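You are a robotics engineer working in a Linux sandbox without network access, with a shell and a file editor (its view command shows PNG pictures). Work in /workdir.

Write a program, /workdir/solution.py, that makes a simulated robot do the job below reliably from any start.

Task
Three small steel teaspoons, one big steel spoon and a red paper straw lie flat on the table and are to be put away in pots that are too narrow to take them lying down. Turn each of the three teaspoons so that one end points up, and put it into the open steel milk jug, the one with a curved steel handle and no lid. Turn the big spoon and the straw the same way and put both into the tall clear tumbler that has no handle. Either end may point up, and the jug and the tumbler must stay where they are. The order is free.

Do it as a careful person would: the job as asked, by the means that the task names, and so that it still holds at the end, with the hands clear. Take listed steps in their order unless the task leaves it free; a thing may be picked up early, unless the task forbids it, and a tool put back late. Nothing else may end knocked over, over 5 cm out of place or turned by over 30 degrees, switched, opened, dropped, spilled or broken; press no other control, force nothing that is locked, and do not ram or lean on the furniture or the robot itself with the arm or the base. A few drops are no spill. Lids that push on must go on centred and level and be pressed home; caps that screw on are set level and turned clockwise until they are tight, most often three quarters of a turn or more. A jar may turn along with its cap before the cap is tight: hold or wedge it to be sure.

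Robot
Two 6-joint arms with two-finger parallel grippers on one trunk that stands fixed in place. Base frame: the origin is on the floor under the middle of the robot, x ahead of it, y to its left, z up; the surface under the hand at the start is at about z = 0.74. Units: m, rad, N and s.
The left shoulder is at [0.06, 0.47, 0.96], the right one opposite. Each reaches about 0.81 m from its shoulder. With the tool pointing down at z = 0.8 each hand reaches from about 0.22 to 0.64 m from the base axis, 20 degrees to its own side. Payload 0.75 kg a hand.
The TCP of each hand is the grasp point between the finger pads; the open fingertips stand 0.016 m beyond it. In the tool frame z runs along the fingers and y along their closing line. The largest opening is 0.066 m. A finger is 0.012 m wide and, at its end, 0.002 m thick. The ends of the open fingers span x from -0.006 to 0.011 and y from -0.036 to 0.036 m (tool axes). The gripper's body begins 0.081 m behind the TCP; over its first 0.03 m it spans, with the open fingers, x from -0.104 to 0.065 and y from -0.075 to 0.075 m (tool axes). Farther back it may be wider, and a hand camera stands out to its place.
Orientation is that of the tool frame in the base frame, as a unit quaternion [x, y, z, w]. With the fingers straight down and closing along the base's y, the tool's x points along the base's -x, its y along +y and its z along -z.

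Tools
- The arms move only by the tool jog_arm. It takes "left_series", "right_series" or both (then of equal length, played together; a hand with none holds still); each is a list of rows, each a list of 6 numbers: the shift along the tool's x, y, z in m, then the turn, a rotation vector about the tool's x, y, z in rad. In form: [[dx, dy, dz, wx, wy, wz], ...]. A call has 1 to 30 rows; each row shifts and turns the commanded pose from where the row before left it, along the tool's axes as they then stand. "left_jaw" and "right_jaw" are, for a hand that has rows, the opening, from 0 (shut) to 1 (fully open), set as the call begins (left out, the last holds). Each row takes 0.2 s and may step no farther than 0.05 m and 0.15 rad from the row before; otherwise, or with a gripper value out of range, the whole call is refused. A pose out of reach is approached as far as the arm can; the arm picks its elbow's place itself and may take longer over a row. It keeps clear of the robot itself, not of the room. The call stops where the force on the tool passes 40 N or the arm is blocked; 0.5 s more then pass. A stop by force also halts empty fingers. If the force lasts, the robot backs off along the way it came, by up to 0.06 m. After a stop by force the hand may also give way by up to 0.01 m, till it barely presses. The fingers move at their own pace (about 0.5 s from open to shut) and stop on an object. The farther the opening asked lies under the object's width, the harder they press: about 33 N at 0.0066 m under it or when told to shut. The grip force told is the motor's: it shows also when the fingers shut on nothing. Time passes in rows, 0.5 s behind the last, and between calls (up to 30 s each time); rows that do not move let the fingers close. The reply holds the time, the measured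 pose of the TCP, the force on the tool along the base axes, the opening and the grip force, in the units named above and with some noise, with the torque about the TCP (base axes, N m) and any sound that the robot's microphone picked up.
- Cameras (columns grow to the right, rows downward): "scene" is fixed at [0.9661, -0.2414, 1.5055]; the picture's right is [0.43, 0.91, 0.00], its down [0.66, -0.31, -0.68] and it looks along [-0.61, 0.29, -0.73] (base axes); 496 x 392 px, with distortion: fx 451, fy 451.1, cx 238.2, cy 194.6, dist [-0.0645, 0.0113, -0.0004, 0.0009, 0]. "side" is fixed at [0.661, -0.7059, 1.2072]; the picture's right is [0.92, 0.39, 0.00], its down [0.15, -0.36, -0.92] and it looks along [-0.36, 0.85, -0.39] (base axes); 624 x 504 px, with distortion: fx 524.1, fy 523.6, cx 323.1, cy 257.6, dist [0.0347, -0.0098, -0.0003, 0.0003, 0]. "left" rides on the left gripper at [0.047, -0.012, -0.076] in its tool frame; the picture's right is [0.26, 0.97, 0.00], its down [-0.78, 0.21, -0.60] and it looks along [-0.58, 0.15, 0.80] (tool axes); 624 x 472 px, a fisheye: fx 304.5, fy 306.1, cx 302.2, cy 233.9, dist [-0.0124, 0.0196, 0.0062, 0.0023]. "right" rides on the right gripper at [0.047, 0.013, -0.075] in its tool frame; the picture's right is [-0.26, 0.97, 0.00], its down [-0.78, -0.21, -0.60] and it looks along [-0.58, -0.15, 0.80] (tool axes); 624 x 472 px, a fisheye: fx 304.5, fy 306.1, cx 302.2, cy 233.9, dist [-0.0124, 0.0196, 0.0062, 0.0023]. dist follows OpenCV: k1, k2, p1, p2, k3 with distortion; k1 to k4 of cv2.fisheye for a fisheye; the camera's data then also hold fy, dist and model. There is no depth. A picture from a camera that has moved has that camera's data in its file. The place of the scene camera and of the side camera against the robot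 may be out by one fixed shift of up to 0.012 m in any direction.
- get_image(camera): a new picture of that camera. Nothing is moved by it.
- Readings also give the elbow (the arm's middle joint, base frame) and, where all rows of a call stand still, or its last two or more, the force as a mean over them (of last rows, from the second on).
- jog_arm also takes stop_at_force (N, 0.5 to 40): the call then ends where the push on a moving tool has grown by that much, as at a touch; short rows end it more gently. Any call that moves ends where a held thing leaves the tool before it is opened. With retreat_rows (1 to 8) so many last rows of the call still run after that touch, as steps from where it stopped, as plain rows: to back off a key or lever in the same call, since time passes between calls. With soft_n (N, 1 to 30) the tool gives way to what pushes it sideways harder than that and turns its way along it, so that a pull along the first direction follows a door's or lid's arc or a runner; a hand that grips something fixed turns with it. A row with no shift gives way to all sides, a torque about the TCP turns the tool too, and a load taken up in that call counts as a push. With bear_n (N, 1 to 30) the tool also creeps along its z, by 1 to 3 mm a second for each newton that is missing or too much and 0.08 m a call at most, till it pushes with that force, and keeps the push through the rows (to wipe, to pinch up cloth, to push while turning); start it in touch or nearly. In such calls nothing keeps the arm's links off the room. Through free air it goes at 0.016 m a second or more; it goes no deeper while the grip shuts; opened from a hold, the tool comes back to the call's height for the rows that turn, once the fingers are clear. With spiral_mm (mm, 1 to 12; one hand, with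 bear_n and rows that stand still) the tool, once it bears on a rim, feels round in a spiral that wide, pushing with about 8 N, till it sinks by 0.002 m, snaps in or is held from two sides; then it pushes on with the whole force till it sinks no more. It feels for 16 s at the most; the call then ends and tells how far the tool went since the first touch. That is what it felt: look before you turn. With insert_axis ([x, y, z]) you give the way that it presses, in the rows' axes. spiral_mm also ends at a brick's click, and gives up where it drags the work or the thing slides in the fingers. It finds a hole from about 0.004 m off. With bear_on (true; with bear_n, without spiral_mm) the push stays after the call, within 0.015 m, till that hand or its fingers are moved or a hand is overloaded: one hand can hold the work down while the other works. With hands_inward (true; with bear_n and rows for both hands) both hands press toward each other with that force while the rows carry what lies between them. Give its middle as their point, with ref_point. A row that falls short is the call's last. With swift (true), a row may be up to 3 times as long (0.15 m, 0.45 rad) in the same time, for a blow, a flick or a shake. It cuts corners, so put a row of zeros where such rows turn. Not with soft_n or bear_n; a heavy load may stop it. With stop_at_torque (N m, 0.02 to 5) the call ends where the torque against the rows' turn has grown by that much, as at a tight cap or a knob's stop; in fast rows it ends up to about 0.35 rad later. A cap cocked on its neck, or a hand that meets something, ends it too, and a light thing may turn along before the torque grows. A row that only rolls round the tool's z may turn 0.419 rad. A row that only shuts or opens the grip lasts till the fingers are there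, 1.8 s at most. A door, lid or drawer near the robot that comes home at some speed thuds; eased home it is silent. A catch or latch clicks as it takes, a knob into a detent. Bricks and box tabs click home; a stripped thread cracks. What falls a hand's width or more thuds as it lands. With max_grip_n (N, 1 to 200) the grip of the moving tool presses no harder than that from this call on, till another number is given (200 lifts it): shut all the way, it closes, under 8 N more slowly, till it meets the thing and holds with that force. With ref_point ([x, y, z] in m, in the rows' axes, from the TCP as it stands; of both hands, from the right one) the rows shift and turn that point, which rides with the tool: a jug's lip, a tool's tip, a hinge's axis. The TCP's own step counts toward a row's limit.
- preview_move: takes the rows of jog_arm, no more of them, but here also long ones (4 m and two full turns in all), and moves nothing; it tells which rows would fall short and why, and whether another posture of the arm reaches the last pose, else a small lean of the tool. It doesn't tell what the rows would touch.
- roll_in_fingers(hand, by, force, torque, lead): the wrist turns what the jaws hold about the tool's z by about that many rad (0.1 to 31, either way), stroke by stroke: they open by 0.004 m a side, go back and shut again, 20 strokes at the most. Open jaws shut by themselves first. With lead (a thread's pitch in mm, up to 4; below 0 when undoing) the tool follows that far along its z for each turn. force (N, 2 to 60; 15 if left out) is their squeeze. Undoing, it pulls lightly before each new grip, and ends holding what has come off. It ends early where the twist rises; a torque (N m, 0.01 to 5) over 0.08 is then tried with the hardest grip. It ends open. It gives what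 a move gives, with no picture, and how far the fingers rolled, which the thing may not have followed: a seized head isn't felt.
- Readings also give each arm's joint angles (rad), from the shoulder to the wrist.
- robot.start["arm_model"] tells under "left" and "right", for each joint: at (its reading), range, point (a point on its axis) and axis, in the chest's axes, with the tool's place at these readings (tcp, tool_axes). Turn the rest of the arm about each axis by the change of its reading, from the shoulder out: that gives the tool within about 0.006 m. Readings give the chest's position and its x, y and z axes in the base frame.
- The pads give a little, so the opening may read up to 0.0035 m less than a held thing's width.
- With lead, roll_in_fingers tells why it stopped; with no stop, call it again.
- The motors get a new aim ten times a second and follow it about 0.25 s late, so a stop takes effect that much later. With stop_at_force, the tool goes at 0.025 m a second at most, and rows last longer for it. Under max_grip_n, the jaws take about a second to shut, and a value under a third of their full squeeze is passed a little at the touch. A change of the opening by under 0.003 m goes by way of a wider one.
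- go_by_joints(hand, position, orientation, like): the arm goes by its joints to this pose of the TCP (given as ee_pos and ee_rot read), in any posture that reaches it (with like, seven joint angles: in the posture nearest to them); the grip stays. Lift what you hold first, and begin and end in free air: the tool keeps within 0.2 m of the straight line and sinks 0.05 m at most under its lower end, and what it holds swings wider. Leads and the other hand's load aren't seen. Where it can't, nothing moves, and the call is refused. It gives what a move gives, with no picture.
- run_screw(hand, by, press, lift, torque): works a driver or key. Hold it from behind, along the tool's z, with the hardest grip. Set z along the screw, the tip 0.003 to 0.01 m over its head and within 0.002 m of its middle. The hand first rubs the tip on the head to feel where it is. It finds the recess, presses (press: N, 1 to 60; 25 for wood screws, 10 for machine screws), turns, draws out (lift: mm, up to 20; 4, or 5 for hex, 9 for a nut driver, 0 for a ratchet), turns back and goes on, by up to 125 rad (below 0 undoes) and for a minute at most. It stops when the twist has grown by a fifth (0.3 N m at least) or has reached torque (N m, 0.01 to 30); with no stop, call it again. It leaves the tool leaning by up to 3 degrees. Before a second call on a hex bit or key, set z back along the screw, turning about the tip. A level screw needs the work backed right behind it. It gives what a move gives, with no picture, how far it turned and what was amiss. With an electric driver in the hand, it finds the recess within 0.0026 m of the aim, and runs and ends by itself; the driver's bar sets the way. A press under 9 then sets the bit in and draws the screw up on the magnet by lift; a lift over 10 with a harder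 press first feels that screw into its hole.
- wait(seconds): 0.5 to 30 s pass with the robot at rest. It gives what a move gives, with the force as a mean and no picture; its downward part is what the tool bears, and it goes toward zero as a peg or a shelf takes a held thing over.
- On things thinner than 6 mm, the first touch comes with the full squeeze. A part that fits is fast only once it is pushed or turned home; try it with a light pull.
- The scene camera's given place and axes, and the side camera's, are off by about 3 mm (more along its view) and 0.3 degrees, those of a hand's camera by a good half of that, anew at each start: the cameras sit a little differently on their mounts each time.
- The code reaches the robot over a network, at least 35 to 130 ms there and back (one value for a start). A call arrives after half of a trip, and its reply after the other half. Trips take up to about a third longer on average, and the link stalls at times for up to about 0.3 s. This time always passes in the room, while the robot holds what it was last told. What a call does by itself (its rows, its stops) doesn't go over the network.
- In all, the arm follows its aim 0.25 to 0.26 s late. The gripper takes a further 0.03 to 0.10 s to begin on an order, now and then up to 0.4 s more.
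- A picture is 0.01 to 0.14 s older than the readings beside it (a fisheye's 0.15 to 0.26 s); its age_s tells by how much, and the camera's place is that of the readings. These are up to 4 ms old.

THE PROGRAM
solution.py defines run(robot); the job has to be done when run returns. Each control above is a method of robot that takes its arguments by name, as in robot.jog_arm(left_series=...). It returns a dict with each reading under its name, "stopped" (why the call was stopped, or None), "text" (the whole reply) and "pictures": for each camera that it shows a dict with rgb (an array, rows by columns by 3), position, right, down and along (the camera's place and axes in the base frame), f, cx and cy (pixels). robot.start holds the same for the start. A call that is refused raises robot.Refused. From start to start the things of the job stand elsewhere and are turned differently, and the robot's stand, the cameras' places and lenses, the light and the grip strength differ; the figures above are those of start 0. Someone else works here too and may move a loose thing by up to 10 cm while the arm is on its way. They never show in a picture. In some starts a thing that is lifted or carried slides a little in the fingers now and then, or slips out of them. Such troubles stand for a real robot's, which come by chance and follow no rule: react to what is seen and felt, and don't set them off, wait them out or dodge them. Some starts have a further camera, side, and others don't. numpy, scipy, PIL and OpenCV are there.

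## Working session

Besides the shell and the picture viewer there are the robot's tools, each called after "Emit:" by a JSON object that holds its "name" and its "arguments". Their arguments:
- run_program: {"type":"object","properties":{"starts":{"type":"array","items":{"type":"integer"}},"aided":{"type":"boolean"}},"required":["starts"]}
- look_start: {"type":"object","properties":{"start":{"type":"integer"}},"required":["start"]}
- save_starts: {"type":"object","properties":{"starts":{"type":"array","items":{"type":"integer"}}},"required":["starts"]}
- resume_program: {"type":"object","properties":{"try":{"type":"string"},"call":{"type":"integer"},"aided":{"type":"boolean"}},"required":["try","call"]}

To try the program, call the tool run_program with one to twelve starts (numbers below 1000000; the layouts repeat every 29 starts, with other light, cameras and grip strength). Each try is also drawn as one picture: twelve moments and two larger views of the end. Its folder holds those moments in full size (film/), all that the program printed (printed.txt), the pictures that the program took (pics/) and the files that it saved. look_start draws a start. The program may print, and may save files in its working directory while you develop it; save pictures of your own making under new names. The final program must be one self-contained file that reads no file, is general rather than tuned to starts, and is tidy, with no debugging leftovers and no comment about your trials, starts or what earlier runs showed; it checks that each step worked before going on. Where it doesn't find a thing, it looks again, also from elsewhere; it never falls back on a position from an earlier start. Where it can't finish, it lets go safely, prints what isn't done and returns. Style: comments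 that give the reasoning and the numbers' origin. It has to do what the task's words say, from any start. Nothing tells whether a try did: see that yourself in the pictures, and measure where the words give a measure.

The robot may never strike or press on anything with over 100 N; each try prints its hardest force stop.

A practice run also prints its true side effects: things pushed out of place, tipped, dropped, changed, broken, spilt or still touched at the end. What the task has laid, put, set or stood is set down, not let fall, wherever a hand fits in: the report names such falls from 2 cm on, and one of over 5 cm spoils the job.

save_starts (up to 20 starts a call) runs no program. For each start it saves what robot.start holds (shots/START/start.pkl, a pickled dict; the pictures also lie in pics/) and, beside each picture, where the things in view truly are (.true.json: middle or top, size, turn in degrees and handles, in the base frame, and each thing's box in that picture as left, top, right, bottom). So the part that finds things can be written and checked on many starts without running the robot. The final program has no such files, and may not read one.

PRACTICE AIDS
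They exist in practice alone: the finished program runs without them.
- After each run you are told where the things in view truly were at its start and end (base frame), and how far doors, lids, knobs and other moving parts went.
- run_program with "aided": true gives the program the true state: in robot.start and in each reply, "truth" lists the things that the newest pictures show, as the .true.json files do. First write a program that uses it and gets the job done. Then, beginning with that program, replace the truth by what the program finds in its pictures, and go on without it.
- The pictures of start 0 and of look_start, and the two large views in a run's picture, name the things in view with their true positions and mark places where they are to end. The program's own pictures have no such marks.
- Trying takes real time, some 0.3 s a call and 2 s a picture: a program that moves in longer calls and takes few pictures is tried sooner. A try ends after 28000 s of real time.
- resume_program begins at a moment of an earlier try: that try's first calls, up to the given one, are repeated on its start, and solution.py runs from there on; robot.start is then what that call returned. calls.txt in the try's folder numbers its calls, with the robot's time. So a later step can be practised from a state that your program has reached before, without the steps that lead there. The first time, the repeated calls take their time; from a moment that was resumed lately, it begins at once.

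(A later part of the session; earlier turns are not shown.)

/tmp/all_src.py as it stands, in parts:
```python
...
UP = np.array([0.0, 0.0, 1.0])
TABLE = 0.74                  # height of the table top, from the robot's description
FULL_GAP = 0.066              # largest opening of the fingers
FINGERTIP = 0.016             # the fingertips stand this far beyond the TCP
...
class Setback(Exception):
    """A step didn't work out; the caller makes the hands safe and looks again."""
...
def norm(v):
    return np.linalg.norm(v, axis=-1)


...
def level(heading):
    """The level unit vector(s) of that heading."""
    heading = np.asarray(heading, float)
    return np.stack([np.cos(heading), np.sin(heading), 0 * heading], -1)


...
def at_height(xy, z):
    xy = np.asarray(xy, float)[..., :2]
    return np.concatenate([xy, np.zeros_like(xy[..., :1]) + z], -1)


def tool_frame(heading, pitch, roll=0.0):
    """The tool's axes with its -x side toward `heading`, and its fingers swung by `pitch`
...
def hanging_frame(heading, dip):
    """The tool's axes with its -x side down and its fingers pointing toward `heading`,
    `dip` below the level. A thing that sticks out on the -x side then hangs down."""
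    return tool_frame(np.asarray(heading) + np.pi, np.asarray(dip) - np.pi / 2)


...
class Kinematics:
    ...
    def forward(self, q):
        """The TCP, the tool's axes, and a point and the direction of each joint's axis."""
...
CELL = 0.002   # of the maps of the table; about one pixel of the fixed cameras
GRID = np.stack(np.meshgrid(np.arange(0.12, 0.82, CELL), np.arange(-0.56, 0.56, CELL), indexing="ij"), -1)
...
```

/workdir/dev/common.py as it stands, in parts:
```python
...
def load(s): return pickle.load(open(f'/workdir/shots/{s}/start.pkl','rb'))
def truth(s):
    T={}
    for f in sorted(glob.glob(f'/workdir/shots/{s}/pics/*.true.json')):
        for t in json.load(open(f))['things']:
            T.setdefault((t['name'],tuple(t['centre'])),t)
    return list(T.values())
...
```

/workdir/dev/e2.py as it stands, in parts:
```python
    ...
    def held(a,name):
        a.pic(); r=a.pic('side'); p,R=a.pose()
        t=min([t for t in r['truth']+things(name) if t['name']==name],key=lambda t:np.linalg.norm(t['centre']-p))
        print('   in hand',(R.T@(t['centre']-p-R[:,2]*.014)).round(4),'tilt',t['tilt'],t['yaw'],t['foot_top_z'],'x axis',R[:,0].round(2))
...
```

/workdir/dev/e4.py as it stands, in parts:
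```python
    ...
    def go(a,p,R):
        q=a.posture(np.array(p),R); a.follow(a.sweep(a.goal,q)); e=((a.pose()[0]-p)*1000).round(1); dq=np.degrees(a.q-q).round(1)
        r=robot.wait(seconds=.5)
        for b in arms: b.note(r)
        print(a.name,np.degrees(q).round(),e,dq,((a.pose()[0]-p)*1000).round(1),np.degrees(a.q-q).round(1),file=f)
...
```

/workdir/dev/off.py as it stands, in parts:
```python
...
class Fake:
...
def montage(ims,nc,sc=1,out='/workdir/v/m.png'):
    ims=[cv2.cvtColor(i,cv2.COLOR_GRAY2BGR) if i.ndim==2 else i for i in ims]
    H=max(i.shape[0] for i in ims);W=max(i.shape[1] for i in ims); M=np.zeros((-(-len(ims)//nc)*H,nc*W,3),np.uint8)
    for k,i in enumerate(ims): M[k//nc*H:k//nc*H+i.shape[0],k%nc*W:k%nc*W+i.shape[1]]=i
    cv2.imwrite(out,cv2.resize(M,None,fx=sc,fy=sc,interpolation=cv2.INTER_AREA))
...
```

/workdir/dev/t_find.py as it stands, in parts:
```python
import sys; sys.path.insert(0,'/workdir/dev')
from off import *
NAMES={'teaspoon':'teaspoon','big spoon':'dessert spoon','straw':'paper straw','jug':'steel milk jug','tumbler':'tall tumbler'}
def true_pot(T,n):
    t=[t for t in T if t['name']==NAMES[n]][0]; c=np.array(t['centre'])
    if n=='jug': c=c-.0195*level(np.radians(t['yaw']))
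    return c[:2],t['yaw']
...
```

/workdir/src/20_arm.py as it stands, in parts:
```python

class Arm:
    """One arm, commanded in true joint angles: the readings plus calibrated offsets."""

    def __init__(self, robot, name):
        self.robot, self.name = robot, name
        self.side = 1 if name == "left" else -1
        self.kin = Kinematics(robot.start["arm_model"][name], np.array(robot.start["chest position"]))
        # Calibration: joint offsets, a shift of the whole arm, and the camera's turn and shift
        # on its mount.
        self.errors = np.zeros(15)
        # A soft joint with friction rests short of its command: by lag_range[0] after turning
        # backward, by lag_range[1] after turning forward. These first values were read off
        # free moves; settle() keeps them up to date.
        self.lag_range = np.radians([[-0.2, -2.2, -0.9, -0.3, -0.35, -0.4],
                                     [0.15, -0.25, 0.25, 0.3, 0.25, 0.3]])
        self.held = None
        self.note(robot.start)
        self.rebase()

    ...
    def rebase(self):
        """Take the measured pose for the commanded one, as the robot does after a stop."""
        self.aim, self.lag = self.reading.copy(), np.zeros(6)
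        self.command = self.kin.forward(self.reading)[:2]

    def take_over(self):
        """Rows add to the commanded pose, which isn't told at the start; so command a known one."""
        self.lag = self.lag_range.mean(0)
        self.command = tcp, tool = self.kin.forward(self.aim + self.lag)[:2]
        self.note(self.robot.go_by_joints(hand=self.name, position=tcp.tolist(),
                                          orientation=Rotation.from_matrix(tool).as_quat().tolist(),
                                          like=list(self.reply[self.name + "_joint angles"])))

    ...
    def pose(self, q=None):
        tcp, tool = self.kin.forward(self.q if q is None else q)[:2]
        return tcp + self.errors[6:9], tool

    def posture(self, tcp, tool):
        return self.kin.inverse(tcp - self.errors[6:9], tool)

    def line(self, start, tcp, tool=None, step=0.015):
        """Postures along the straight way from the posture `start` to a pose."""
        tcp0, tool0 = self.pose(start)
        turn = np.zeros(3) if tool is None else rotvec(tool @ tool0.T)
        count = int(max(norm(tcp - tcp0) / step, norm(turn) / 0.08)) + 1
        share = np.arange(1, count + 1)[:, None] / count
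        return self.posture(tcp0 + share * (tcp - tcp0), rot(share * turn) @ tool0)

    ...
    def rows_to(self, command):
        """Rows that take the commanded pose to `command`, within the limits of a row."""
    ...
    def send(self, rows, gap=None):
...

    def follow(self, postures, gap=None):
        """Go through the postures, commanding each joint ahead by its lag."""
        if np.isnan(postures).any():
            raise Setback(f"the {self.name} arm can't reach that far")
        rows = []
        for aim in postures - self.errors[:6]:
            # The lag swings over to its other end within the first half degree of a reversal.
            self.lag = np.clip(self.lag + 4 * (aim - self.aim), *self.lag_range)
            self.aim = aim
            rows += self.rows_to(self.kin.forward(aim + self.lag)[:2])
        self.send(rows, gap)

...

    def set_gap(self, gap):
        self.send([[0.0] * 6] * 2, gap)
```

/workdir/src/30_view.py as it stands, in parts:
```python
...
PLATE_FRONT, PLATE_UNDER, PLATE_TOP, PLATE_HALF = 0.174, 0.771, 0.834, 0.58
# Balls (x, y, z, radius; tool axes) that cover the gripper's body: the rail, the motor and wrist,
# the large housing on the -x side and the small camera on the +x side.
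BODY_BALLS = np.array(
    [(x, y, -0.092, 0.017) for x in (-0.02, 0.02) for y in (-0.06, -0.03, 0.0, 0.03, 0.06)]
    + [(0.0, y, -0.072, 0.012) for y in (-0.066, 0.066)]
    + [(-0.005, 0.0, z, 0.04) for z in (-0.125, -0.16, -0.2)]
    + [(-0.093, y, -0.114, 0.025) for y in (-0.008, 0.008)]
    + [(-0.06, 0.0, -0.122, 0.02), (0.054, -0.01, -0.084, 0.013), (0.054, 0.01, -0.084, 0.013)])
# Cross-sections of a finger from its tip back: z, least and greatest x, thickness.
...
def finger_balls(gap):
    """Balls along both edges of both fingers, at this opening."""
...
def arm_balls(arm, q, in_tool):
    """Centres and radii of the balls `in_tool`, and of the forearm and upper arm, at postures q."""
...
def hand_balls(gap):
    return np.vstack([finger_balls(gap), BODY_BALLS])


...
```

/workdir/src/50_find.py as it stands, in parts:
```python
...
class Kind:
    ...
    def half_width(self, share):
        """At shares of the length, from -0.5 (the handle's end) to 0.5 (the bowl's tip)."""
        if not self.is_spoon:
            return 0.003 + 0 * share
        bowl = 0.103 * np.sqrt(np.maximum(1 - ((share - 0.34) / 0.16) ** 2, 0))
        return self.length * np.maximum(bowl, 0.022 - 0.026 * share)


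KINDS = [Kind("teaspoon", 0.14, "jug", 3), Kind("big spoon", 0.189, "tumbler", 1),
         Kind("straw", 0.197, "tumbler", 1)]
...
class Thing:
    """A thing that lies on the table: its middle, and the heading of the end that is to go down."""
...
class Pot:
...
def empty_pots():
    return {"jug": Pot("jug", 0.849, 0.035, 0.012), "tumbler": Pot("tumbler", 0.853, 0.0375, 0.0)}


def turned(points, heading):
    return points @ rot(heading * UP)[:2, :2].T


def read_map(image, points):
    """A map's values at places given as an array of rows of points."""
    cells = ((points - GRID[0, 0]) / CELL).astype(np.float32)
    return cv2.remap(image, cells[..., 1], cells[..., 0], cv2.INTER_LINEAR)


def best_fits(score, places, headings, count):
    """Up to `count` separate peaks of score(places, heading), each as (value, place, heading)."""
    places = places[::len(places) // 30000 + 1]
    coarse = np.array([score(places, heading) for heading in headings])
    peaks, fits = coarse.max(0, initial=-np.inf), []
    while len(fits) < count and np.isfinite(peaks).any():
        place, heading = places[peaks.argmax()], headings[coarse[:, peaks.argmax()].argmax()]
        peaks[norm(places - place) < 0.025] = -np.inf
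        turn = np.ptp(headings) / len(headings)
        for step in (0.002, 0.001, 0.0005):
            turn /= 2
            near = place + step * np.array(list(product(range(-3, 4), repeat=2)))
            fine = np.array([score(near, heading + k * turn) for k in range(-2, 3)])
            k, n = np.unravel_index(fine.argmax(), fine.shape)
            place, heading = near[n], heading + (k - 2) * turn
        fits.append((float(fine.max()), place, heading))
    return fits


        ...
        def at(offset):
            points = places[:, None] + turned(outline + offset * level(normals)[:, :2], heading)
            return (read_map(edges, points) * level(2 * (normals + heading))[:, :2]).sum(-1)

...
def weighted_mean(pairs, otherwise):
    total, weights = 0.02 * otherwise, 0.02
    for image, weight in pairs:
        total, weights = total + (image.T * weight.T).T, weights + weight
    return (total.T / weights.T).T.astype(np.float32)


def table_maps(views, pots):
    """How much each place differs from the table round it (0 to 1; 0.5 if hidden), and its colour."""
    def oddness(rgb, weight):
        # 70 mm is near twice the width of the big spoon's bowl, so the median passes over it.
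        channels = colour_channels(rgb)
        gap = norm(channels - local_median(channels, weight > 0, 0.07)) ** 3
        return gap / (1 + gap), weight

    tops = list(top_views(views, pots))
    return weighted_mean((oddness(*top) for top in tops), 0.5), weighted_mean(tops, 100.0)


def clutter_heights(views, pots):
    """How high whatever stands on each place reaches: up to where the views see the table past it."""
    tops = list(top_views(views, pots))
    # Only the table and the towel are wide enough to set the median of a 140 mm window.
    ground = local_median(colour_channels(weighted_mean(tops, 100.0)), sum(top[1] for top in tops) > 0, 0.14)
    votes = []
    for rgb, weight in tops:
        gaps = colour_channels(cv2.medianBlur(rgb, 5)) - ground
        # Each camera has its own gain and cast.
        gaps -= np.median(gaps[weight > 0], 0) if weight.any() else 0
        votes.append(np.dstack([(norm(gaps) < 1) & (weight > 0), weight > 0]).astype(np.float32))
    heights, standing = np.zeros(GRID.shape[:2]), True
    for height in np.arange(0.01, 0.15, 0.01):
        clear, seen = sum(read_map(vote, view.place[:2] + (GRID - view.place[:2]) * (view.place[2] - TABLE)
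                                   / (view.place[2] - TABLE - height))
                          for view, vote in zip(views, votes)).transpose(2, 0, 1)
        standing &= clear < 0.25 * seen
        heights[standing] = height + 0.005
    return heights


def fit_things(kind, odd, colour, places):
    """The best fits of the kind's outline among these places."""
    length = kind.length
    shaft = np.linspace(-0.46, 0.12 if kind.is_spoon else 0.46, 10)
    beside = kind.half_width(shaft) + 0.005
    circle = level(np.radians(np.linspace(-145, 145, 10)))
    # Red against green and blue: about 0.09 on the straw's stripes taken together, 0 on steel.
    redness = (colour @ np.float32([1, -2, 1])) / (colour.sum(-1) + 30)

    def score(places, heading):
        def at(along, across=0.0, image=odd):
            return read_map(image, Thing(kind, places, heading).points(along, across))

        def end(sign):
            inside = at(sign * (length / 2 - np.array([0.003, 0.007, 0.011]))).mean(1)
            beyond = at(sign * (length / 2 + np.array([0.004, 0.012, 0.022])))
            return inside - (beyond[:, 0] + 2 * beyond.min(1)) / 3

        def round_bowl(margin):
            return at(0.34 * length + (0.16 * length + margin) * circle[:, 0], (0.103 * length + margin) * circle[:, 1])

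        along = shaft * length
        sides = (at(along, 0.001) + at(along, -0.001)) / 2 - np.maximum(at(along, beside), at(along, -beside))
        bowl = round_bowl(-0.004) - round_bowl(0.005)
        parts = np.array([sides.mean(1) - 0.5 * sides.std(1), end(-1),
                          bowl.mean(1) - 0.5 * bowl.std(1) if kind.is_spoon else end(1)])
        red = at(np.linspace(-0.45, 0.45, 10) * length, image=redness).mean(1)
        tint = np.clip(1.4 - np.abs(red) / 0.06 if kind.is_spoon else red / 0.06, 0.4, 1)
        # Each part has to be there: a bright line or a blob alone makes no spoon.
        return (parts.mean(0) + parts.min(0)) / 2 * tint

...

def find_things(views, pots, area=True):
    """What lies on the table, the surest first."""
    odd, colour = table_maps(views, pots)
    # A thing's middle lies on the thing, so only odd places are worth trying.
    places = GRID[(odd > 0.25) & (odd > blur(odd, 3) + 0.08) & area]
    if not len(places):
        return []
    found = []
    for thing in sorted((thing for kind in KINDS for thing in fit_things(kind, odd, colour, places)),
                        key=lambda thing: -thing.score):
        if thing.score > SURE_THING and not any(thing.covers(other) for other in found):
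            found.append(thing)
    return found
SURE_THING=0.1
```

View /workdir/v/m.png

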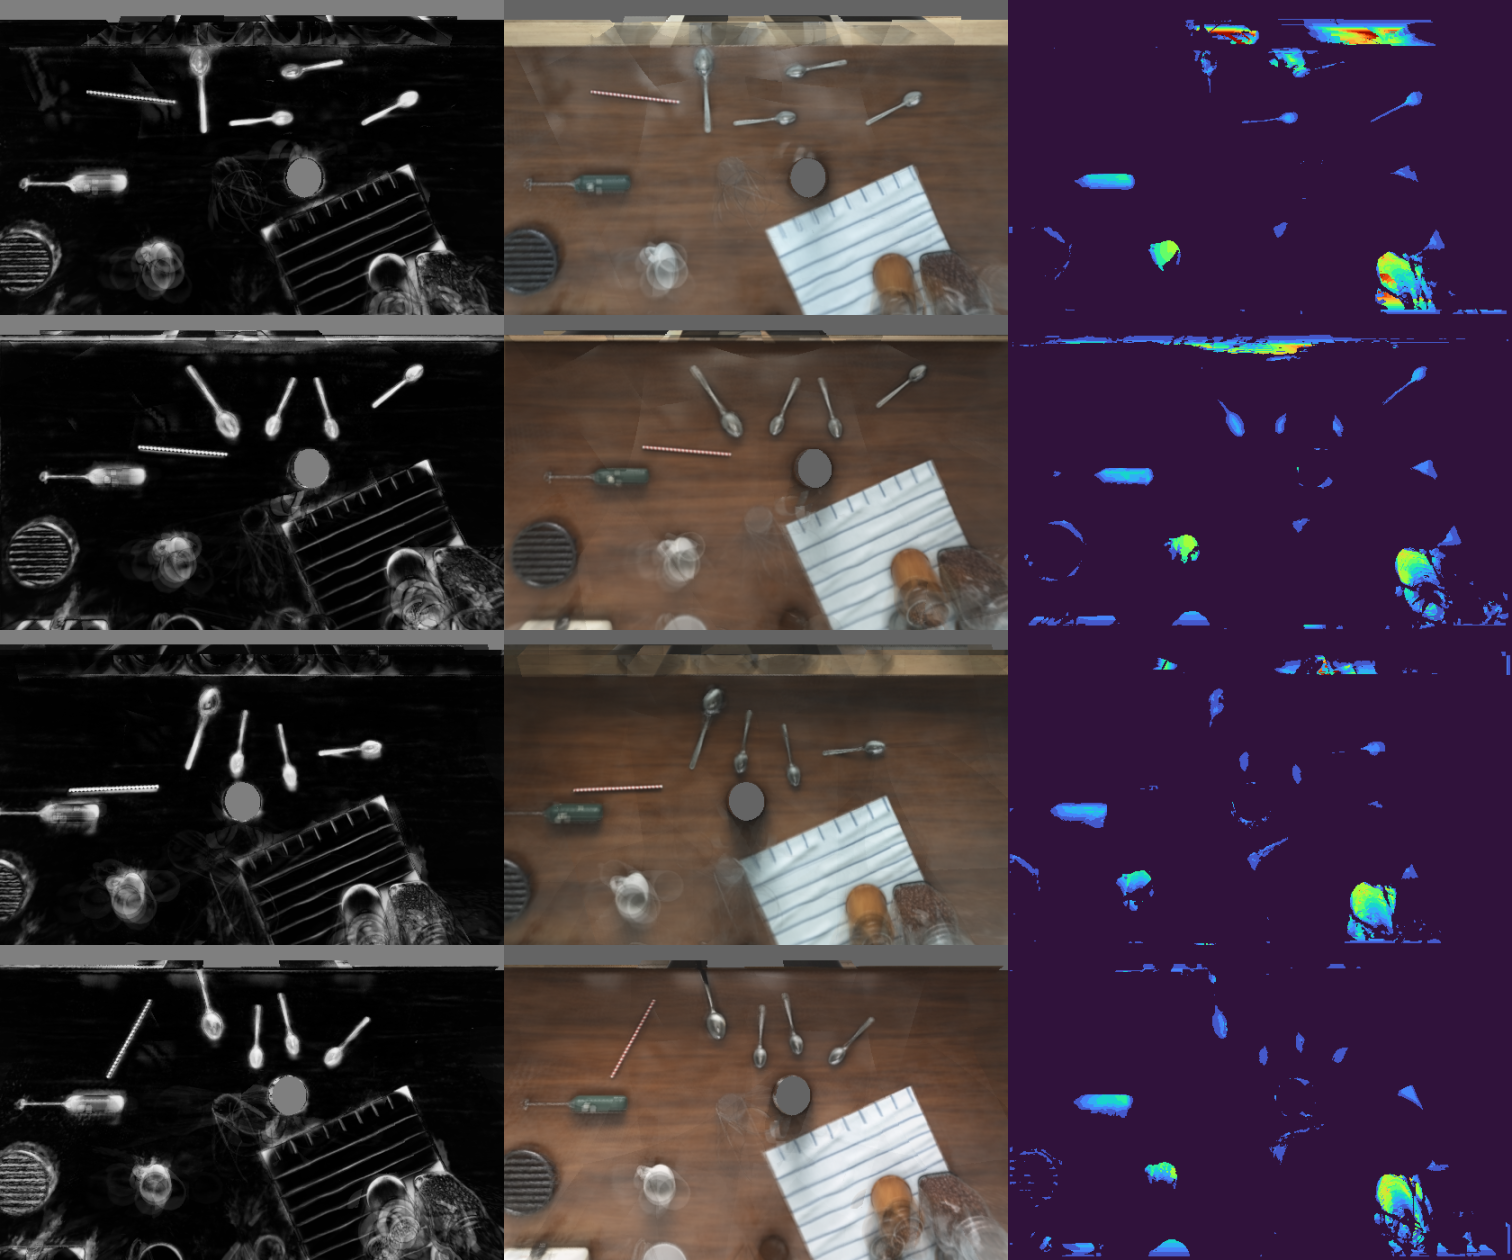

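```bash
cd /workdir; python3 - <<'E'
s=open('src/50_find.py').read()
a=s.index("def read_map("); b=s.index("def best_fits(")
s=s[:a]+'''def read_map(image, points):
    """A map's values at places given as an array of rows of points."""
    cells = ((points[..., :2] - GRID[0, 0]) / CELL).astype(np.float32)
    return cv2.remap(image, cells[..., 1], cells[..., 0], cv2.INTER_LINEAR, borderMode=cv2.BORDER_REPLICATE)


'''+s[b:]
s=s.replace('''    """How much each place differs from the table round it (0 to 1; 0.5 if hidden), and its colour."""''','''    """How much each place differs from the table round it (0 to 1; 0.5 if hidden), how red it is
    (about 0.09 on the straw's stripes taken together, 0 on steel), and whether it is hidden."""''')
s=s.replace('''    return weighted_mean((oddness(*top) for top in tops), 0.5), weighted_mean(tops, 100.0)
''','''    colour = weighted_mean(tops, 100.0)
    return (weighted_mean((oddness(*top) for top in tops), 0.5),
            (colour @ np.float32([1, -2, 1])) / (colour.sum(-1) + 30),
            (sum(weight for _, weight in tops) == 0).astype(np.float32))
''')
s=s.replace("def fit_things(kind, odd, colour, places):","def fit_things(kind, maps, places):")
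s=s.replace("    length = kind.length\n","    (odd, redness, hidden), length = maps, kind.length\n")
s=s.replace('''    # Red against green and blue: about 0.09 on the straw's stripes taken together, 0 on steel.
    redness = (colour @ np.float32([1, -2, 1])) / (colour.sum(-1) + 30)
''','')
s=s.replace('''            return inside - (beyond[:, 0] + 2 * beyond.min(1)) / 3
''','''            # An end that is out of sight counts neither for the fit nor against it.
            unseen = at(sign * (length / 2 - np.array([0.003])), image=hidden)[:, 0]
            return inside - (beyond[:, 0] + 2 * beyond.min(1)) / 3 + 0.3 * unseen
''')
s=s.replace("red = at(np.linspace(-0.45, 0.45, 10) * length, image=redness).mean(1)","red = at(np.linspace(0.24 if kind.is_spoon else -0.45, 0.45, 10) * length, image=redness).mean(1)")
s=s.replace("    odd, colour = table_maps(views, pots)\n","    maps = odd, _, _ = table_maps(views, pots)\n").replace("fit_things(kind, odd, colour, places))","fit_things(kind, maps, places))")
s=s.replace('''        heights[standing] = height + 0.005
    return heights
''','''        heights[standing] = height + 0.005
    # Along the plate too few views tell a thing from glare or from the floor past the table's edge.
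    return heights * (GRID[..., 0] > PLATE_FRONT + 0.1)
''')
s=s.replace("SURE_THING=0.1\n","")
s=s.replace('''def find_things(views, pots, area=True):
    """What lies on the table, the surest first."""''','''def find_things(views, pots, area=True, least=0.28):
    """What lies on the table, the surest first. A clear fit scores 0.4 to 0.8, chance about 0.2."""''').replace("thing.score > SURE_THING","thing.score > least")
open('src/50_find.py','w').write(s)

s=open('src/20_arm.py').read()
a=s.index("        # A soft joint with friction"); b=s.index("        self.held = None")
s=s[:a]+s[b:]
s=s.replace('''class Arm:
    """One arm, commanded in true joint angles: the readings plus calibrated offsets."""
''','''class Arm:
    """One arm, commanded in true joint angles: the readings plus calibrated offsets."""

    # Friction holds a soft joint this far short of its command, whichever way it last turned.
    FRICTION = np.radians([0.2, 0.85, 0.55, 0.3, 0.3, 0.35])
''')
s=s.replace('''        self.aim, self.lag = self.reading.copy(), np.zeros(6)
''','''        self.aim, self.drag, self.trim = self.reading.copy(), np.zeros(6), np.zeros(6)
''')
s=s.replace('''        self.lag = self.lag_range.mean(0)
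        self.command = tcp, tool = self.kin.forward(self.aim + self.lag)[:2]
''','''        self.command = tcp, tool = self.command_for(self.aim)
''')
a=s.index("    def follow("); b=s.index("    def set_gap(")
s=s[:a]+'''    def command_for(self, aim):
        """The pose to command for the joints to come to rest at the readings `aim`."""
        # Gravity bends shoulder and elbow by an angle that grows with the lever of what they bear.
        tcp, _, points, _ = self.kin.forward(aim)
        levers = (tcp + points[4]) / 2 - points[1:3]
        sag = np.r_[0, SAG[:, 0] + SAG[:, 1] * norm(levers[:, :2]), 0, 0, 0]
        return self.kin.forward(aim - sag + self.drag + self.trim)[:2]

    def follow(self, postures, gap=None):
        """Go through the postures, commanding each joint ahead by its sag and friction."""
        if np.isnan(postures).any():
            raise Setback(f"the {self.name} arm can't reach that far")
        rows = []
        for aim in postures - self.errors[:6]:
            # Friction swings over to its other side within the first half degree of a reversal.
            self.drag = np.clip(self.drag + 4 * (aim - self.aim), -self.FRICTION, self.FRICTION)
            self.aim = aim
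            rows += self.rows_to(self.command_for(aim))
        self.send(rows, gap)

    def move(self, tcp, tool=None, step=0.015, gap=None):
        self.follow(self.line(self.goal, tcp, tool, step), gap)

    def settle(self, tolerance=0.002):
        """In free air, work off what the joints are still short of their aim."""
        for _ in range(2):
            if norm(self.pose()[0] - self.pose(self.goal)[0]) < tolerance:
                break
            short = self.aim - self.reading
            self.trim = np.clip(self.trim + 0.8 * short, -0.025, 0.025)
            self.drag = np.clip(self.drag + 2 * short, -self.FRICTION, self.FRICTION)
            self.send(self.rows_to(self.command_for(self.aim)) + [[0.0] * 6])

'''+s[b:]
s=s.replace("\n\nclass Arm:","\nSAG = np.radians([[-0.5, 4.0], [0.0, 1.5]])\n\n\nclass Arm:")
open('src/20_arm.py','w').write(s)
E
cat > src/60_plan.py <<'E'


# ---------------------------------------------------------------- planning

CRUISE = 0.86        # between places, all of a hand and its load stays above the pots' rims
HOVER = 0.135        # a hand that rises by this from the table is at cruising height
POT_FLOOR = TABLE + 0.006


@dataclass
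class Hold:
    """How a thing lies in a hand: the end that is to go down and the other end, in tool axes."""
    kind: Kind
    tip: np.ndarray
    top: np.ndarray
    gap: float = 0.008

    @classmethod
    def of(cls, thing, tcp, tool):
        """Closing fingers draw the thing into their middle plane."""
        ends = at_height(thing.points(np.array([0.5, -0.5]) * thing.kind.length), TABLE + 0.006)
        return cls(thing.kind, *((ends - tcp) @ tool * [1, 0, 1]))

    @property
    def pitch(self):
        """The tool's pitch, in the sense of tool_frame, at which the thing lies level."""
        return np.arctan2((self.tip - self.top)[2], (self.top - self.tip)[0])

    def balls(self):
        share = np.linspace(-0.46, 0.46, 12)
        centres = self.top + (share[:, None] + 0.5) * (self.tip - self.top)
        return np.column_stack([centres, np.maximum(0.7 * self.kind.half_width(share), 0.005)])


class Room:
    """All that stands on the table, and the plate, as distance maps at a number of heights."""

    def __init__(self, clutter, pots, things):
        heights = TABLE + clutter

        def stand(place, radius, top):
            np.maximum(heights, top * (norm(GRID - place) < radius), out=heights)

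        for pot in pots:
            stand(pot.place, pot.radius + 0.002, pot.rim + 0.002)
            stand(pot.place, pot.radius + pot.spout, pot.rim - 0.02)
            if pot.spout:
                # The handle is opposite the spout and reaches 0.08 m from the axis.
                for out, radius, below in ((0.038, 0.011, -0.002), (-0.05, 0.012, 0.003), (-0.068, 0.012, 0.006)):
                    stand(pot.place + out * level(pot.heading)[:2], radius, pot.rim - below)
            for kind, lean in pot.contents:
                if kind.length > 0.15:
                    stand(pot.place + 0.05 * level(lean)[:2], 0.025, POT_FLOOR + 0.97 * kind.length)
        for thing in things:
            for share in np.linspace(-0.48, 0.48, 25):
                stand(thing.points(share * thing.kind.length), thing.kind.half_width(share) + 0.001, TABLE + 0.015)
        heights[GRID[..., 0] < PLATE_FRONT] = PLATE_TOP
        heights = heights.round(3)
        self.layers = [(top, CELL * cv2.distanceTransform((heights < top).astype(np.uint8), cv2.DIST_L2, 5))
                       for top in np.unique(heights[heights > TABLE + 0.001])]

    def clearance(self, centres, radii):
        """For each row of balls, the least distance to anything but the table itself."""
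        return np.min([(np.hypot(read_map(distance, centres), np.maximum(centres[..., 2] - top, 0)) - radii).min(1)
                       for top, distance in self.layers], 0)


def own_clearance(arm, q):
    """How far the large housing on the gripper is from the arm's own forearm."""
    centres, radii = arm_balls(arm, q, HOUSING_BALLS)
    count = len(HOUSING_BALLS)
    return (norm(centres[:, :count, None] - centres[:, None, count:]) - radii[:count, None] - 0.03).min((1, 2))


def clearance_between(balls, other_balls):
    """For each row of the first balls, the least distance to any of the others."""
    (centres, radii), (others, other_radii) = balls, other_balls
    gaps = norm(centres[:, :, None, None] - others.reshape(-1, len(other_radii))) - other_radii
    return (gaps.min((2, 3)) - radii).min(1)


def stroke_cost(arm, room, low, high, tool, gap):
    """The cost of moving the tool up and down between two places; infinite if it can't be done.

    In a room made of upright things the lowest posture has the least room. The fingers are
    placed to within 3 mm; the body, which an error in the tool's lean moves more, gets 9 mm."""
    bottom, top = arm.posture(low, tool), arm.posture(high, tool)
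    cost = np.full(len(low), np.inf)
    good = np.flatnonzero(np.abs(top - bottom).max(1) < 1.2)
    good = good[np.minimum(own_clearance(arm, bottom[good]), own_clearance(arm, top[good])) > 0.005]
    if len(good):
        q = np.stack([bottom[good], top[good]])
        centres, radii = arm_balls(arm, q[0], hand_balls(gap))
        fingers = len(finger_balls(gap))
        spare = room.clearance(centres, radii + np.where(np.arange(len(radii)) < fingers, 0.003, 0.009))
        spare = np.minimum(spare, (centres[..., 2] - radii)[:, fingers:].min(1) - TABLE - 0.025)
        # Near the ends of its reach or of a joint's range, or with a nearly straight wrist,
        # the arm has no room for corrections.
        ease = np.minimum(np.minimum(q - arm.kin.limits[:, 0], arm.kin.limits[:, 1] - q).min(-1), q[..., 4] - 0.1)
        points = arm.kin.forward(q)[2]
        stretch = sum(arm.kin.lengths) - norm(points[..., 4, :] - arm.kin.shoulder)
        cost[good] = np.where(spare > 0, 2 * np.exp(-np.abs(spare) / 0.006) + 2 * np.exp(-ease.min(0) / 0.12)
                              + 3 * np.exp(-stretch.min(0) / 0.015), np.inf)
    return cost


def all_of(*choices):
    """Every combination of the choices, as one flat array for each."""
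    return [grid.ravel() for grid in np.meshgrid(*choices, indexing="ij")]


def grasp_pose(place, heading, along, pitch, flip=0.0, roll=0.0):
    """The pose with the fingertips on the table, astride a thing at `along` from its middle."""
    tool = tool_frame(heading + flip, pitch, roll)
    # A leaning fingertip touches with its corner, 9 mm from its middle.
    rise = 0.009 * np.abs(np.sin(pitch)) + PICK_GAP / 2 * np.abs(np.sin(roll))
    tips = at_height(place, TABLE) + np.asarray(along)[..., None] * level(heading) + np.asarray(rise)[..., None] * UP
    return tips - FINGERTIP * tool[..., 2], tool


PICK_GAP = 0.028     # leaves 8 mm on each side of the widest handle
RELEASE_GAP = 0.022


def grasp_cost(arm, room, *grasp):
    tcp, tool = grasp_pose(*grasp)
    return stroke_cost(arm, room, tcp, tcp + HOVER * UP, tool, PICK_GAP)


@dataclass
class Insertion:
    """The way into a pot: the tool's axes, and the TCP above the mouth and at the release."""
    cost: float
    heading: float
    tool: np.ndarray
    above: np.ndarray
    inside: np.ndarray


def plan_insertion(arm, room, pot, hold, near=None):
    """The best way to stand the held thing in the pot (with `near`: at about that heading)."""
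    headings = np.radians(np.arange(-100, 101, 5)) if near is None else near + np.radians([-10, -5, 0, 5, 10])
    heading, lean, drop = all_of(headings, np.radians([2, 7, 12, 17]), [0.005, 0.009, 0.013, 0.017])
    tool, ahead = hanging_frame(heading, hold.pitch + lean), level(heading)
    # The tip enters at the mouth's middle. Leaning away from the hand, the thing ends with its tip
    # and its crossing of the rim equally far from the axis, and tips away when it is let go.
    back = (pot.rim - POT_FLOOR) / 2 * np.tan(lean)
    above = at_height(pot.place, pot.rim + 0.03) - tool @ hold.tip
    inside = at_height(pot.place, POT_FLOOR) + drop[:, None] * UP - back[:, None] * ahead - tool @ hold.tip
    cost = stroke_cost(arm, room, inside, above, tool, RELEASE_GAP)
    cost += ((lean - np.radians(10)) / np.radians(10)) ** 2 + drop / 0.015
    for _, earlier in pot.contents:
        cost += 0.5 * (1 - np.cos(heading - earlier))
    if near is not None:
        cost += 3 * np.abs(heading - near)
    k = cost.argmin()
    return Insertion(cost[k], heading[k], tool[k], above[k], inside[k])


def end_grasps(arm, room, pot, kind):
    """Grasps near the end from which this arm can stand the thing in the pot: along, pitch, cost."""
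    # The pads need 2 cm of handle; what is left must reach from the rim down to near the floor.
    from_end, pitch = all_of(np.arange(0.02, kind.length - 0.115, 0.012), np.radians([0, 8, 16, 24, 32]))
    along, thing = from_end - kind.length / 2, Thing(kind, np.zeros(2), 0.0)
    cost = np.array([plan_insertion(arm, room, pot, Hold.of(thing, *grasp_pose(thing.place, 0.0, *grasp))).cost
                     for grasp in zip(along, pitch)])
    # A leaning pad covers less of a low thing, and near the end it is soon off it.
    cost += (pitch / np.radians(35 if kind.is_spoon else 20)) ** 2 + 0.01 / from_end
    good = np.isfinite(cost)
    return along[good], pitch[good], cost[good]


@dataclass
class Plan:
    """Which arm takes the thing and how, and where it lays it if it can't put it away from there."""
    cost: float
    arm: Arm
    grasp: tuple
    stage: Thing = None


def plan_pick(arms, room, pot, thing):
    """Take the thing to its pot directly if that is comfortable, else lay it better first."""
    kind, plans = thing.kind, []
    grasps = {arm: end_grasps(arm, room, pot, kind) for arm in arms}
    for arm, (along, pitch, cost) in grasps.items():
        # Either end of the straw may go down, which is the same as a flipped hand at its other end.
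        for flip in [0.0] if kind.is_spoon else [0.0, np.pi]:
            total = cost + grasp_cost(arm, room, thing.place, thing.heading + flip + 0 * along, along, pitch)
            plans += [Plan(c, arm, (a * np.cos(flip), p, flip, 0.0)) for c, a, p in zip(total, along, pitch)]
    best = min(plans, key=lambda plan: plan.cost, default=Plan(np.inf, None, ()))
    if best.cost > STAGING_COST:
        plans += [best] + list(plan_staging(arms, room, thing, grasps))
        best = min(plans, key=lambda plan: plan.cost)
    if not np.isfinite(best.cost):
        raise Setback(f"no hand can get at the {kind.name}")
    return best


STAGING_COST = 4.0


def plan_staging(arms, room, thing, grasps):
    """For each arm, the best way to lay the thing where an end grasp will do."""
    kind = thing.kind
    x, y, heading = all_of(np.arange(0.3, 0.5, 0.03), np.arange(-0.35, 0.36, 0.035), np.arange(0, 2 * np.pi, np.pi / 8))
    places = np.column_stack([x, y])
    axis = at_height(places, TABLE)[:, None] + np.linspace(-0.5, 0.5, 9)[:, None] * kind.length * level(heading)[:, None]
    # Well clear of all else, and of the table's edge, which may be up to 6 cm short of the plate.
    free = (room.clearance(axis, np.zeros(9)) > 0.035) & (axis[..., 0].min(1) > PLATE_FRONT + 0.09)
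    places, heading = places[free], heading[free]
    if not len(places):
        return
    later = np.full(len(places), np.inf)
    for arm, (along, pitch, cost) in grasps.items():
        for k in cost.argsort()[:4]:
            later = np.minimum(later, cost[k] + grasp_cost(arm, room, places, heading, along[k], pitch[k] + 0 * heading))
    later += 2 * norm(places - thing.place)
    shares = np.linspace(-0.35, 0.12, 6) if kind.is_spoon else np.linspace(-0.4, 0.4, 7)
    options = all_of(shares * kind.length, np.radians([-32, -22, -11, 0, 11, 22, 32]), [0.0, np.pi], np.radians([-14, 0, 14]))
    along, pitch, _, roll = options
    for arm in arms:
        now = (grasp_cost(arm, room, thing.place, thing.heading + 0 * along, *options)
               + (pitch / np.radians(30)) ** 2 + 8 * np.abs(roll) + 4 * np.abs(along))
        for k in now.argsort()[:8]:
            if np.isfinite(now[k]):
                grasp = tuple(option[k] for option in options)
                total = now[k] + later + grasp_cost(arm, room, places, heading, *grasp)
                n = total.argmin()
                yield Plan(total[n] + STAGING_COST / 2, arm, grasp, Thing(kind, places[n], heading[n]))


def plan_watch(arm, pot, heading, holder_balls):
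    """A posture from which the arm's camera sees the pot's mouth and, from the side, what hangs over it."""
    askew, side, distance, slope = all_of(np.radians(np.arange(-50, 51, 10)), [-1, 1], [0.24, 0.28, 0.33, 0.39],
                                          np.radians([25, 35, 45]))
    bearing = heading + side * np.pi / 2 + askew
    # The sight line is 16 degrees off the tool's z, where the picture is free of the fingers.
    tool = tool_frame(bearing, np.radians(90 - 16) - slope)
    sight = np.cos(slope)[:, None] * level(bearing) - np.sin(slope)[:, None] * UP
    q = arm.posture(at_height(pot.place, pot.rim + 0.05) - distance[:, None] * sight - tool @ CAMERA_IN_TOOL, tool)
    cost = (askew / np.radians(35)) ** 2 + distance / 0.1 + np.abs(slope - np.radians(35)) / np.radians(20)
    for k in cost.argsort():
        if not np.isnan(q[k]).any() and own_clearance(arm, q[[k]]) > 0.005:
            if clearance_between(arm_balls(arm, q[[k]], hand_balls(FULL_GAP)), holder_balls) > 0.035:
                return q[k]
    raise Setback(f"the {arm.name} hand finds no place from which to watch the {pot.name}")


def plan_route(arm, end, room, other, via):
    """Postures from the arm's goal to `end`, at cruising height and clear of the other arm."""
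    in_tool, other_balls = arm.balls(), arm_balls(other, other.q, other.balls())

    def spare(path):
        centres, radii = arm_balls(arm, path, in_tool)
        return np.min([room.clearance(centres, radii) - 0.015, (centres[..., 2] - radii).min(1) - CRUISE,
                       clearance_between((centres, radii), other_balls) - 0.03, own_clearance(arm, path) - 0.005], 0)

    def raised(q, height):
        tcp = arm.pose(q)[0]
        return np.vstack([q, arm.line(q, at_height(tcp, height), step=0.025)]) if tcp[2] < height else q[None]

    # No route can have more room than its own ends.
    needed = min(0, spare(np.array([arm.goal, end])).min()) - 0.003
    for stops, height in product([[]] + [[q] for q in via], (0, 0.94, 0.99, 1.04, 1.1, 1.16)):
        up, down = raised(arm.goal, height), raised(end, height)[::-1]
        if not np.isnan(np.vstack([up, down])).any():
            marks = [up[-1], *stops, down[0]]
            path = np.vstack([up[1:], *map(arm.sweep, marks, marks[1:]), down[1:]])
            if spare(path).min() > needed:
                return path
    raise Setback(f"the {arm.name} arm finds no free way")
E
python3 - <<'E'
s=open('/workdir/src/30_view.py').read()
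s=s.replace('''# Balls (x, y, z, radius; tool axes) that cover the gripper's body: the rail, the motor and wrist,
# the large housing on the -x side and the small camera on the +x side.
BODY_BALLS = np.array(
''','''CAMERA_IN_TOOL = np.array([0.047, 0.0, -0.076])
# Balls (x, y, z, radius; tool axes) that cover the gripper's body: the large housing on its -x
# side, the rail, the motor and wrist, and the small camera on the +x side.
HOUSING_BALLS = np.array([(-0.093, -0.008, -0.114, 0.025), (-0.093, 0.008, -0.114, 0.025), (-0.06, 0.0, -0.122, 0.02)])
BODY_BALLS = np.array(
''').replace('''    + [(-0.093, y, -0.114, 0.025) for y in (-0.008, 0.008)]
    + [(-0.06, 0.0, -0.122, 0.02), (0.054, -0.01, -0.084, 0.013), (0.054, 0.01, -0.084, 0.013)])''','''    + [(0.054, y, -0.084, 0.013) for y in (-0.01, 0.01)])''').replace("np.vstack([finger_balls(gap), BODY_BALLS])","np.vstack([finger_balls(gap), BODY_BALLS, HOUSING_BALLS])")
open('/workdir/src/30_view.py','w').write(s)
s=open('/workdir/src/20_arm.py').read()
s=s.replace('''    def posture(self, tcp, tool):''','''    def balls(self):
        """Balls, in tool axes, that cover the hand and what it holds."""
        return np.vstack([hand_balls(self.gap)] + ([self.held.balls()] if self.held else []))

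    def posture(self, tcp, tool):''')
open('/workdir/src/20_arm.py','w').write(s)
E
cat > dev/t_plan.py <<'E'
import sys; sys.path.insert(0,'/workdir/dev')
from t_find import *
import common
for s in map(int,sys.argv[1:]):
    S=common.load(s); T=common.truth(s); arms=[Arm(Fake(S),h) for h in('left','right')]; pots=empty_pots(); t0=time.time()
    for n,p in pots.items(): p.place,y=true_pot(T,n); p.heading=np.radians(y)+np.pi
    things=[Thing(k,np.array(t['centre'][:2]),np.radians(t['yaw'])) for k in KINDS for t in T if t['name']==NAMES[k.name]]
    out=[]; n=0
    while things and n<12:
        th=things.pop(0); pot=pots[th.kind.pot]; room=Room(np.zeros(GRID.shape[:2]),pots.values(),things); n+=1
        try: p=plan_pick(arms,room,pot,th)
        except Setback as e: out.append(th.kind.name[0]+':FAIL'); continue
        o=f'{th.kind.name[0]}:{p.arm.name[0].upper()}{p.cost:.1f}/{np.degrees(p.grasp[1]):.0f}'
        if p.stage: things.insert(0,p.stage); o+='>'
        else:
            if p.grasp[2]: th=replace(th,heading=th.heading+np.pi); g=(-p.grasp[0],p.grasp[1])
            else: g=p.grasp
            h=Hold.of(th,*grasp_pose(th.place,th.heading,*g)); i=plan_insertion(p.arm,room,pot,h); pot.contents.append((th.kind,i.heading))
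            o+=f'/h{np.degrees(i.heading):.0f}/d{((i.inside+i.tool@h.tip)[2]-POT_FLOOR)*1000:.0f}'
            other=arms[p.arm is arms[0]]
            try: plan_watch(other,pot,i.heading,arm_balls(p.arm,p.arm.posture(np.array([i.above,i.inside]),i.tool),hand_balls(.02)))
            except Setback: o+='NOWATCH'
        out.append(o)
    print(s,' '.join(out),'%.0fs'%(time.time()-t0))
E
export OMP_NUM_THREADS=1; timeout 550 python3 -u dev/t_plan.py $(seq 0 14) > /tmp/a.txt 2>&1 & timeout 550 python3 -u dev/t_plan.py $(seq 15 28) > /tmp/b.txt 2>&1; wait; cat /tmp/a.txt /tmp/b.txt
```

```text
Traceback (most recent call last):
  File "/workdir/dev/t_plan.py", line 21, in <module>
    try: plan_watch(other,pot,i.heading,arm_balls(p.arm,p.arm.posture(np.array([i.above,i.inside]),i.tool),hand_balls(.02)))
         ~~~~~~~~~~^^^^^^^^^^^^^^^^^^^^^^^^^^^^^^^^^^^^^^^^^^^^^^^^^^^^^^^^^^^^^^^^^^^^^^^^^^^^^^^^^^^^^^^^^^^^^^^^^^^^^^^^^
  File "/tmp/all_src.py", line 1036, in plan_watch
    if clearance_between(arm_balls(arm, q[[k]], hand_balls(FULL_GAP)), holder_balls) > 0.035:
       ~~~~~~~~~~~~~~~~~^^^^^^^^^^^^^^^^^^^^^^^^^^^^^^^^^^^^^^^^^^^^^^^^^^^^^^^^^^^^
  File "/tmp/all_src.py", line 869, in clearance_between
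    gaps = norm(centres[:, :, None, None] - others.reshape(-1, len(other_radii))) - other_radii
                ~~~~~~~~~~~~~~~~~~~~~~~~~~^~~~~~~~~~~~~~~~~~~~~~~~~~~~~~~~~~~~~~
ValueError: operands could not be broadcast together with shapes (1,56,1,1,3) (6,56) 
Traceback (most recent call last):
  File "/workdir/dev/t_plan.py", line 21, in <module>
    try: plan_watch(other,pot,i.heading,arm_balls(p.arm,p.arm.posture(np.array([i.above,i.inside]),i.tool),hand_balls(.02)))
         ~~~~~~~~~~^^^^^^^^^^^^^^^^^^^^^^^^^^^^^^^^^^^^^^^^^^^^^^^^^^^^^^^^^^^^^^^^^^^^^^^^^^^^^^^^^^^^^^^^^^^^^^^^^^^^^^^^^
  File "/tmp/all_src.py", line 1036, in plan_watch
    if clearance_between(arm_balls(arm, q[[k]], hand_balls(FULL_GAP)), holder_balls) > 0.035:
       ~~~~~~~~~~~~~~~~~^^^^^^^^^^^^^^^^^^^^^^^^^^^^^^^^^^^^^^^^^^^^^^^^^^^^^^^^^^^^
  File "/tmp/all_src.py", line 869, in clearance_between
    gaps = norm(centres[:, :, None, None] - others.reshape(-1, len(other_radii))) - other_radii
                ~~~~~~~~~~~~~~~~~~~~~~~~~~^~~~~~~~~~~~~~~~~~~~~~~~~~~~~~~~~~~~~~
ValueError: operands could not be broadcast together with shapes (1,56,1,1,3) (6,56) 
```

```bash
cd /workdir; sed -i 's/others.reshape(-1, len(other_radii)))/others.reshape(-1, len(other_radii), 3))/' src/60_plan.py; wc -l src/*; export OMP_NUM_THREADS=1; timeout 550 python3 -u dev/t_plan.py $(seq 0 14) > /tmp/a.txt 2>&1 & timeout 550 python3 -u dev/t_plan.py $(seq 15 28) > /tmp/b.txt 2>&1; wait; cat /tmp/a.txt /tmp/b.txt
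```

```text
  132 src/10_base.py
  128 src/20_arm.py
  148 src/30_view.py
  125 src/40_calibrate.py
  258 src/50_find.py
  272 src/60_plan.py
 1063 total
0 t:R4.5/0> t:L1.7/16/h-10/d5 t:L1.6/16/h-10/d5 t:L1.6/16/h-10/d5 b:R1.0/0/h20/d5 s:R1.4/8/h20/d5 5s
1 t:R1.6/16/h25/d5 t:L3.9/11> t:R1.6/16/h25/d5 t:L2.3/8/h0/d9 b:R2.1/0/h85/d17 s:R1.3/0/h85/d5 6s
2 t:L4.1/0> t:L1.5/16/h-5/d5 t:L1.7/8/h-5/d9 t:L1.6/16/h-5/d5 b:R1.0/0/h60/d5 s:R1.4/0/h60/d5 5s
3 t:L1.6/16/h-5/d5 t:L1.8/8/h-5/d9 t:L3.8/0> t:L1.5/16/h-5/d5 b:R0.7/8/h0/d5 s:R1.2/8/h0/d5 5s
4 t:L1.6/16/h-75/d5 t:L1.6/16/h-75/d5 t:L1.6/16/h-75/d5 b:R0.7/8/h-5/d5 s:R1.2/8/h-5/d5 5s
5 t:L2.6/0/h-65/d13 t:L3.9/0> t:L1.6/16/h-70/d5 t:L4.0/-11> t:L1.6/16/h-70/d5 b:R0.8/0/h70/d5 s:R1.5/0/h70/d5 7s
6 t:L1.6/16/h-10/d5 t:L1.6/16/h-10/d5 t:L1.5/16/h-10/d5 b:R0.9/8/h15/d5 s:R1.4/0/h15/d5 4s
7 t:L1.6/16/h-70/d5 t:L3.8/0> t:L1.6/16/h-70/d5 t:L1.6/16/h-70/d5 b:R1.0/0/h55/d5 s:R1.3/8/h55/d5 6s
8 t:L1.5/16/h-5/d5 t:L1.5/16/h-5/d5 t:L1.6/16/h-5/d5 b:R2.7/0/h30/d9 s:R1.5/0/h30/d5 4s
9 t:R2.1/0/h80/d13 t:L2.1/8/h5/d9 t:L2.6/0/h0/d13 b:R3.0/0/h60/d17 s:R1.2/8/h60/d5 5s
10 t:R1.6/16/h75/d5 t:L2.1/16/h-15/d5 t:L2.1/16/h-15/d5 b:R1.3/0/h50/d5 s:R1.7/8/h50/d5 4s
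11 t:L1.7/8/h-10/d9 t:L3.0/0/h0/d13 t:L1.9/8/h-5/d9 b:R3.1/-11> b:R0.7/0/h15/d5 s:R1.2/8/h15/d5 7s
12 t:R4.0/0> t:L1.7/8/h-10/d9 t:L2.3/0/h0/d13 t:L1.9/24/h-5/d5 b:R0.9/0/h20/d5 s:R1.3/0/h20/d5 5s
13 t:L4.4/11> t:L1.7/16/h-70/d5 t:L3.0/0/h-65/d13 t:L1.7/16/h-70/d5 b:R0.8/0/h15/d5 s:R1.2/8/h10/d5 6s
14 t:L1.6/16/h-5/d5 t:L1.5/16/h-5/d5 t:L2.1/8/h5/d9 b:R0.8/0/h5/d5 s:R1.2/0/h5/d5 4s
15 t:L1.6/16/h-60/d5 t:L2.0/8/h-60/d9 t:L1.5/16/h-60/d5 b:R1.3/0/h65/d5 s:R1.3/8/h65/d5 5s
16 t:L1.8/16/h-65/d5 t:L2.3/0/h-60/d17 t:L4.9/-22> t:L1.5/16/h-65/d5 b:R0.8/0/h10/d5 s:R1.2/8/h10/d5 5s
17 t:R2.1/0/h80/d13 t:L2.7/0/h0/d13 t:L3.3/0/h0/d13 b:R2.2/0/h60/d17 s:R1.2/8/h60/d5 4s
18 t:R3.0/0/h70/d17 t:L2.9/0/h0/d13 t:L4.0/0> t:L1.9/16/h5/d5 b:R2.8/0> b:R0.7/8/h60/d5 s:R1.8/0/h60/d5 7s
19 t:R1.6/16/h65/d5 t:L4.5/22> t:R1.6/16/h65/d5 t:L2.7/16/h-20/d5 b:R0.8/8/h55/d5 s:R1.3/8/h55/d5 5s
20 t:R3.2/0/h35/d17 t:L2.2/8/h-5/d9 t:L2.4/8/h-5/d9 b:R1.2/0/h50/d5 s:R1.6/8/h50/d5 4s
21 t:L3.3/0/h-10/d13 t:L1.5/16/h-5/d5 t:L2.1/8/h-5/d9 b:R2.4/0/h70/d17 s:R1.2/0/h70/d5 5s
22 t:L4.2/11> t:L1.6/16/h-15/d5 t:L3.8/0> t:L1.6/16/h-15/d5 t:L1.5/16/h-15/d5 b:R0.7/8/h5/d5 s:R1.2/8/h5/d5 7s
23 t:L2.1/0/h-80/d13 t:L2.2/0/h-80/d13 t:L3.8/-11> t:L1.5/16/h-80/d5 b:R1.2/0/h75/d5 s:R1.2/8/h75/d5 6s
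24 t:R2.2/8/h30/d9 t:L2.3/0/h0/d13 t:L2.0/8/h0/d9 b:R1.4/0/h15/d9 s:R1.2/0/h15/d5 4s
25 t:L1.8/8/h-75/d9 t:L1.8/8/h-75/d9 t:L2.5/0/h-80/d13 b:R1.0/0/h25/d5 s:R1.4/8/h25/d5 5s
26 t:L1.6/16/h-70/d5 t:L1.7/8/h-70/d9 t:L3.7/0> t:L1.5/16/h-70/d5 b:FAIL s:R0.7/0/h65/d5 6s
27 t:L4.2/0> t:L1.5/16/h-15/d5 t:L2.4/0/h-30/d13 t:L1.8/8/h-20/d9 b:FAIL s:R0.7/0/h10/d5 6s
28 t:L2.3/0/h-20/d13 t:L3.9/0> t:L1.5/16/h-10/d5 t:L1.7/8/h-10/d9 b:R1.0/8/h20/d5 s:R1.5/0/h20/d5 5s
```

```bash
cd /workdir; python3 - <<'E'
import sys; sys.path.insert(0,'/workdir/dev')
from t_find import *
import common
ims=[]
for s in (26,27):
    T=common.truth(s); print([(t['name'][:4],t['centre'][:2],t['yaw']) for t in T if t['name'] in NAMES.values()])
    S=common.load(s); ims+=[S['pictures'][c]['rgb'][...,::-1].copy() for c in('scene','side')]
for s in range(40):
    T=common.truth(s); 
    m=min((t['centre'][0]+abs(np.cos(np.radians(t['yaw'])))*t['size'][0]*.12,t['name']) for t in T if t['name'] in list(NAMES.values())[:3])
    if m[0]<.27: print(s,m,end='; ')
montage(ims,2,1.2)
E
```

```text
[('teas', [0.343, 0.033], -13.0), ('stee', [0.503, 0.112], 145.0), ('teas', [0.303, 0.169], -176.0), ('teas', [0.277, 0.243], 24.0), ('dess', [0.205, 0.025], -94.0), ('tall', [0.558, -0.041], -36.0), ('pape', [0.423, -0.2], 175.0)]
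[('teas', [0.347, 0.019], 148.0), ('stee', [0.514, 0.054], 27.0), ('teas', [0.31, 0.1], 0.0), ('teas', [0.335, 0.24], -78.0), ('dess', [0.214, -0.115], 73.0), ('tall', [0.472, -0.103], -118.0), ('pape', [0.348, -0.289], 101.0)]
5 (np.float64(0.2502385806605929), 'teaspoon'); 11 (np.float64(0.2640063070719396), 'dessert spoon'); 12 (np.float64(0.2393646352660565), 'teaspoon'); 16 (np.float64(0.25319148550549914), 'teaspoon'); 18 (np.float64(0.26764904303931114), 'paper straw'); 26 (np.float64(0.20658207682451676), 'dessert spoon'); 27 (np.float64(0.22063099026311167), 'dessert spoon'); 34 (np.float64(0.2502385806605929), 'teaspoon'); 
```

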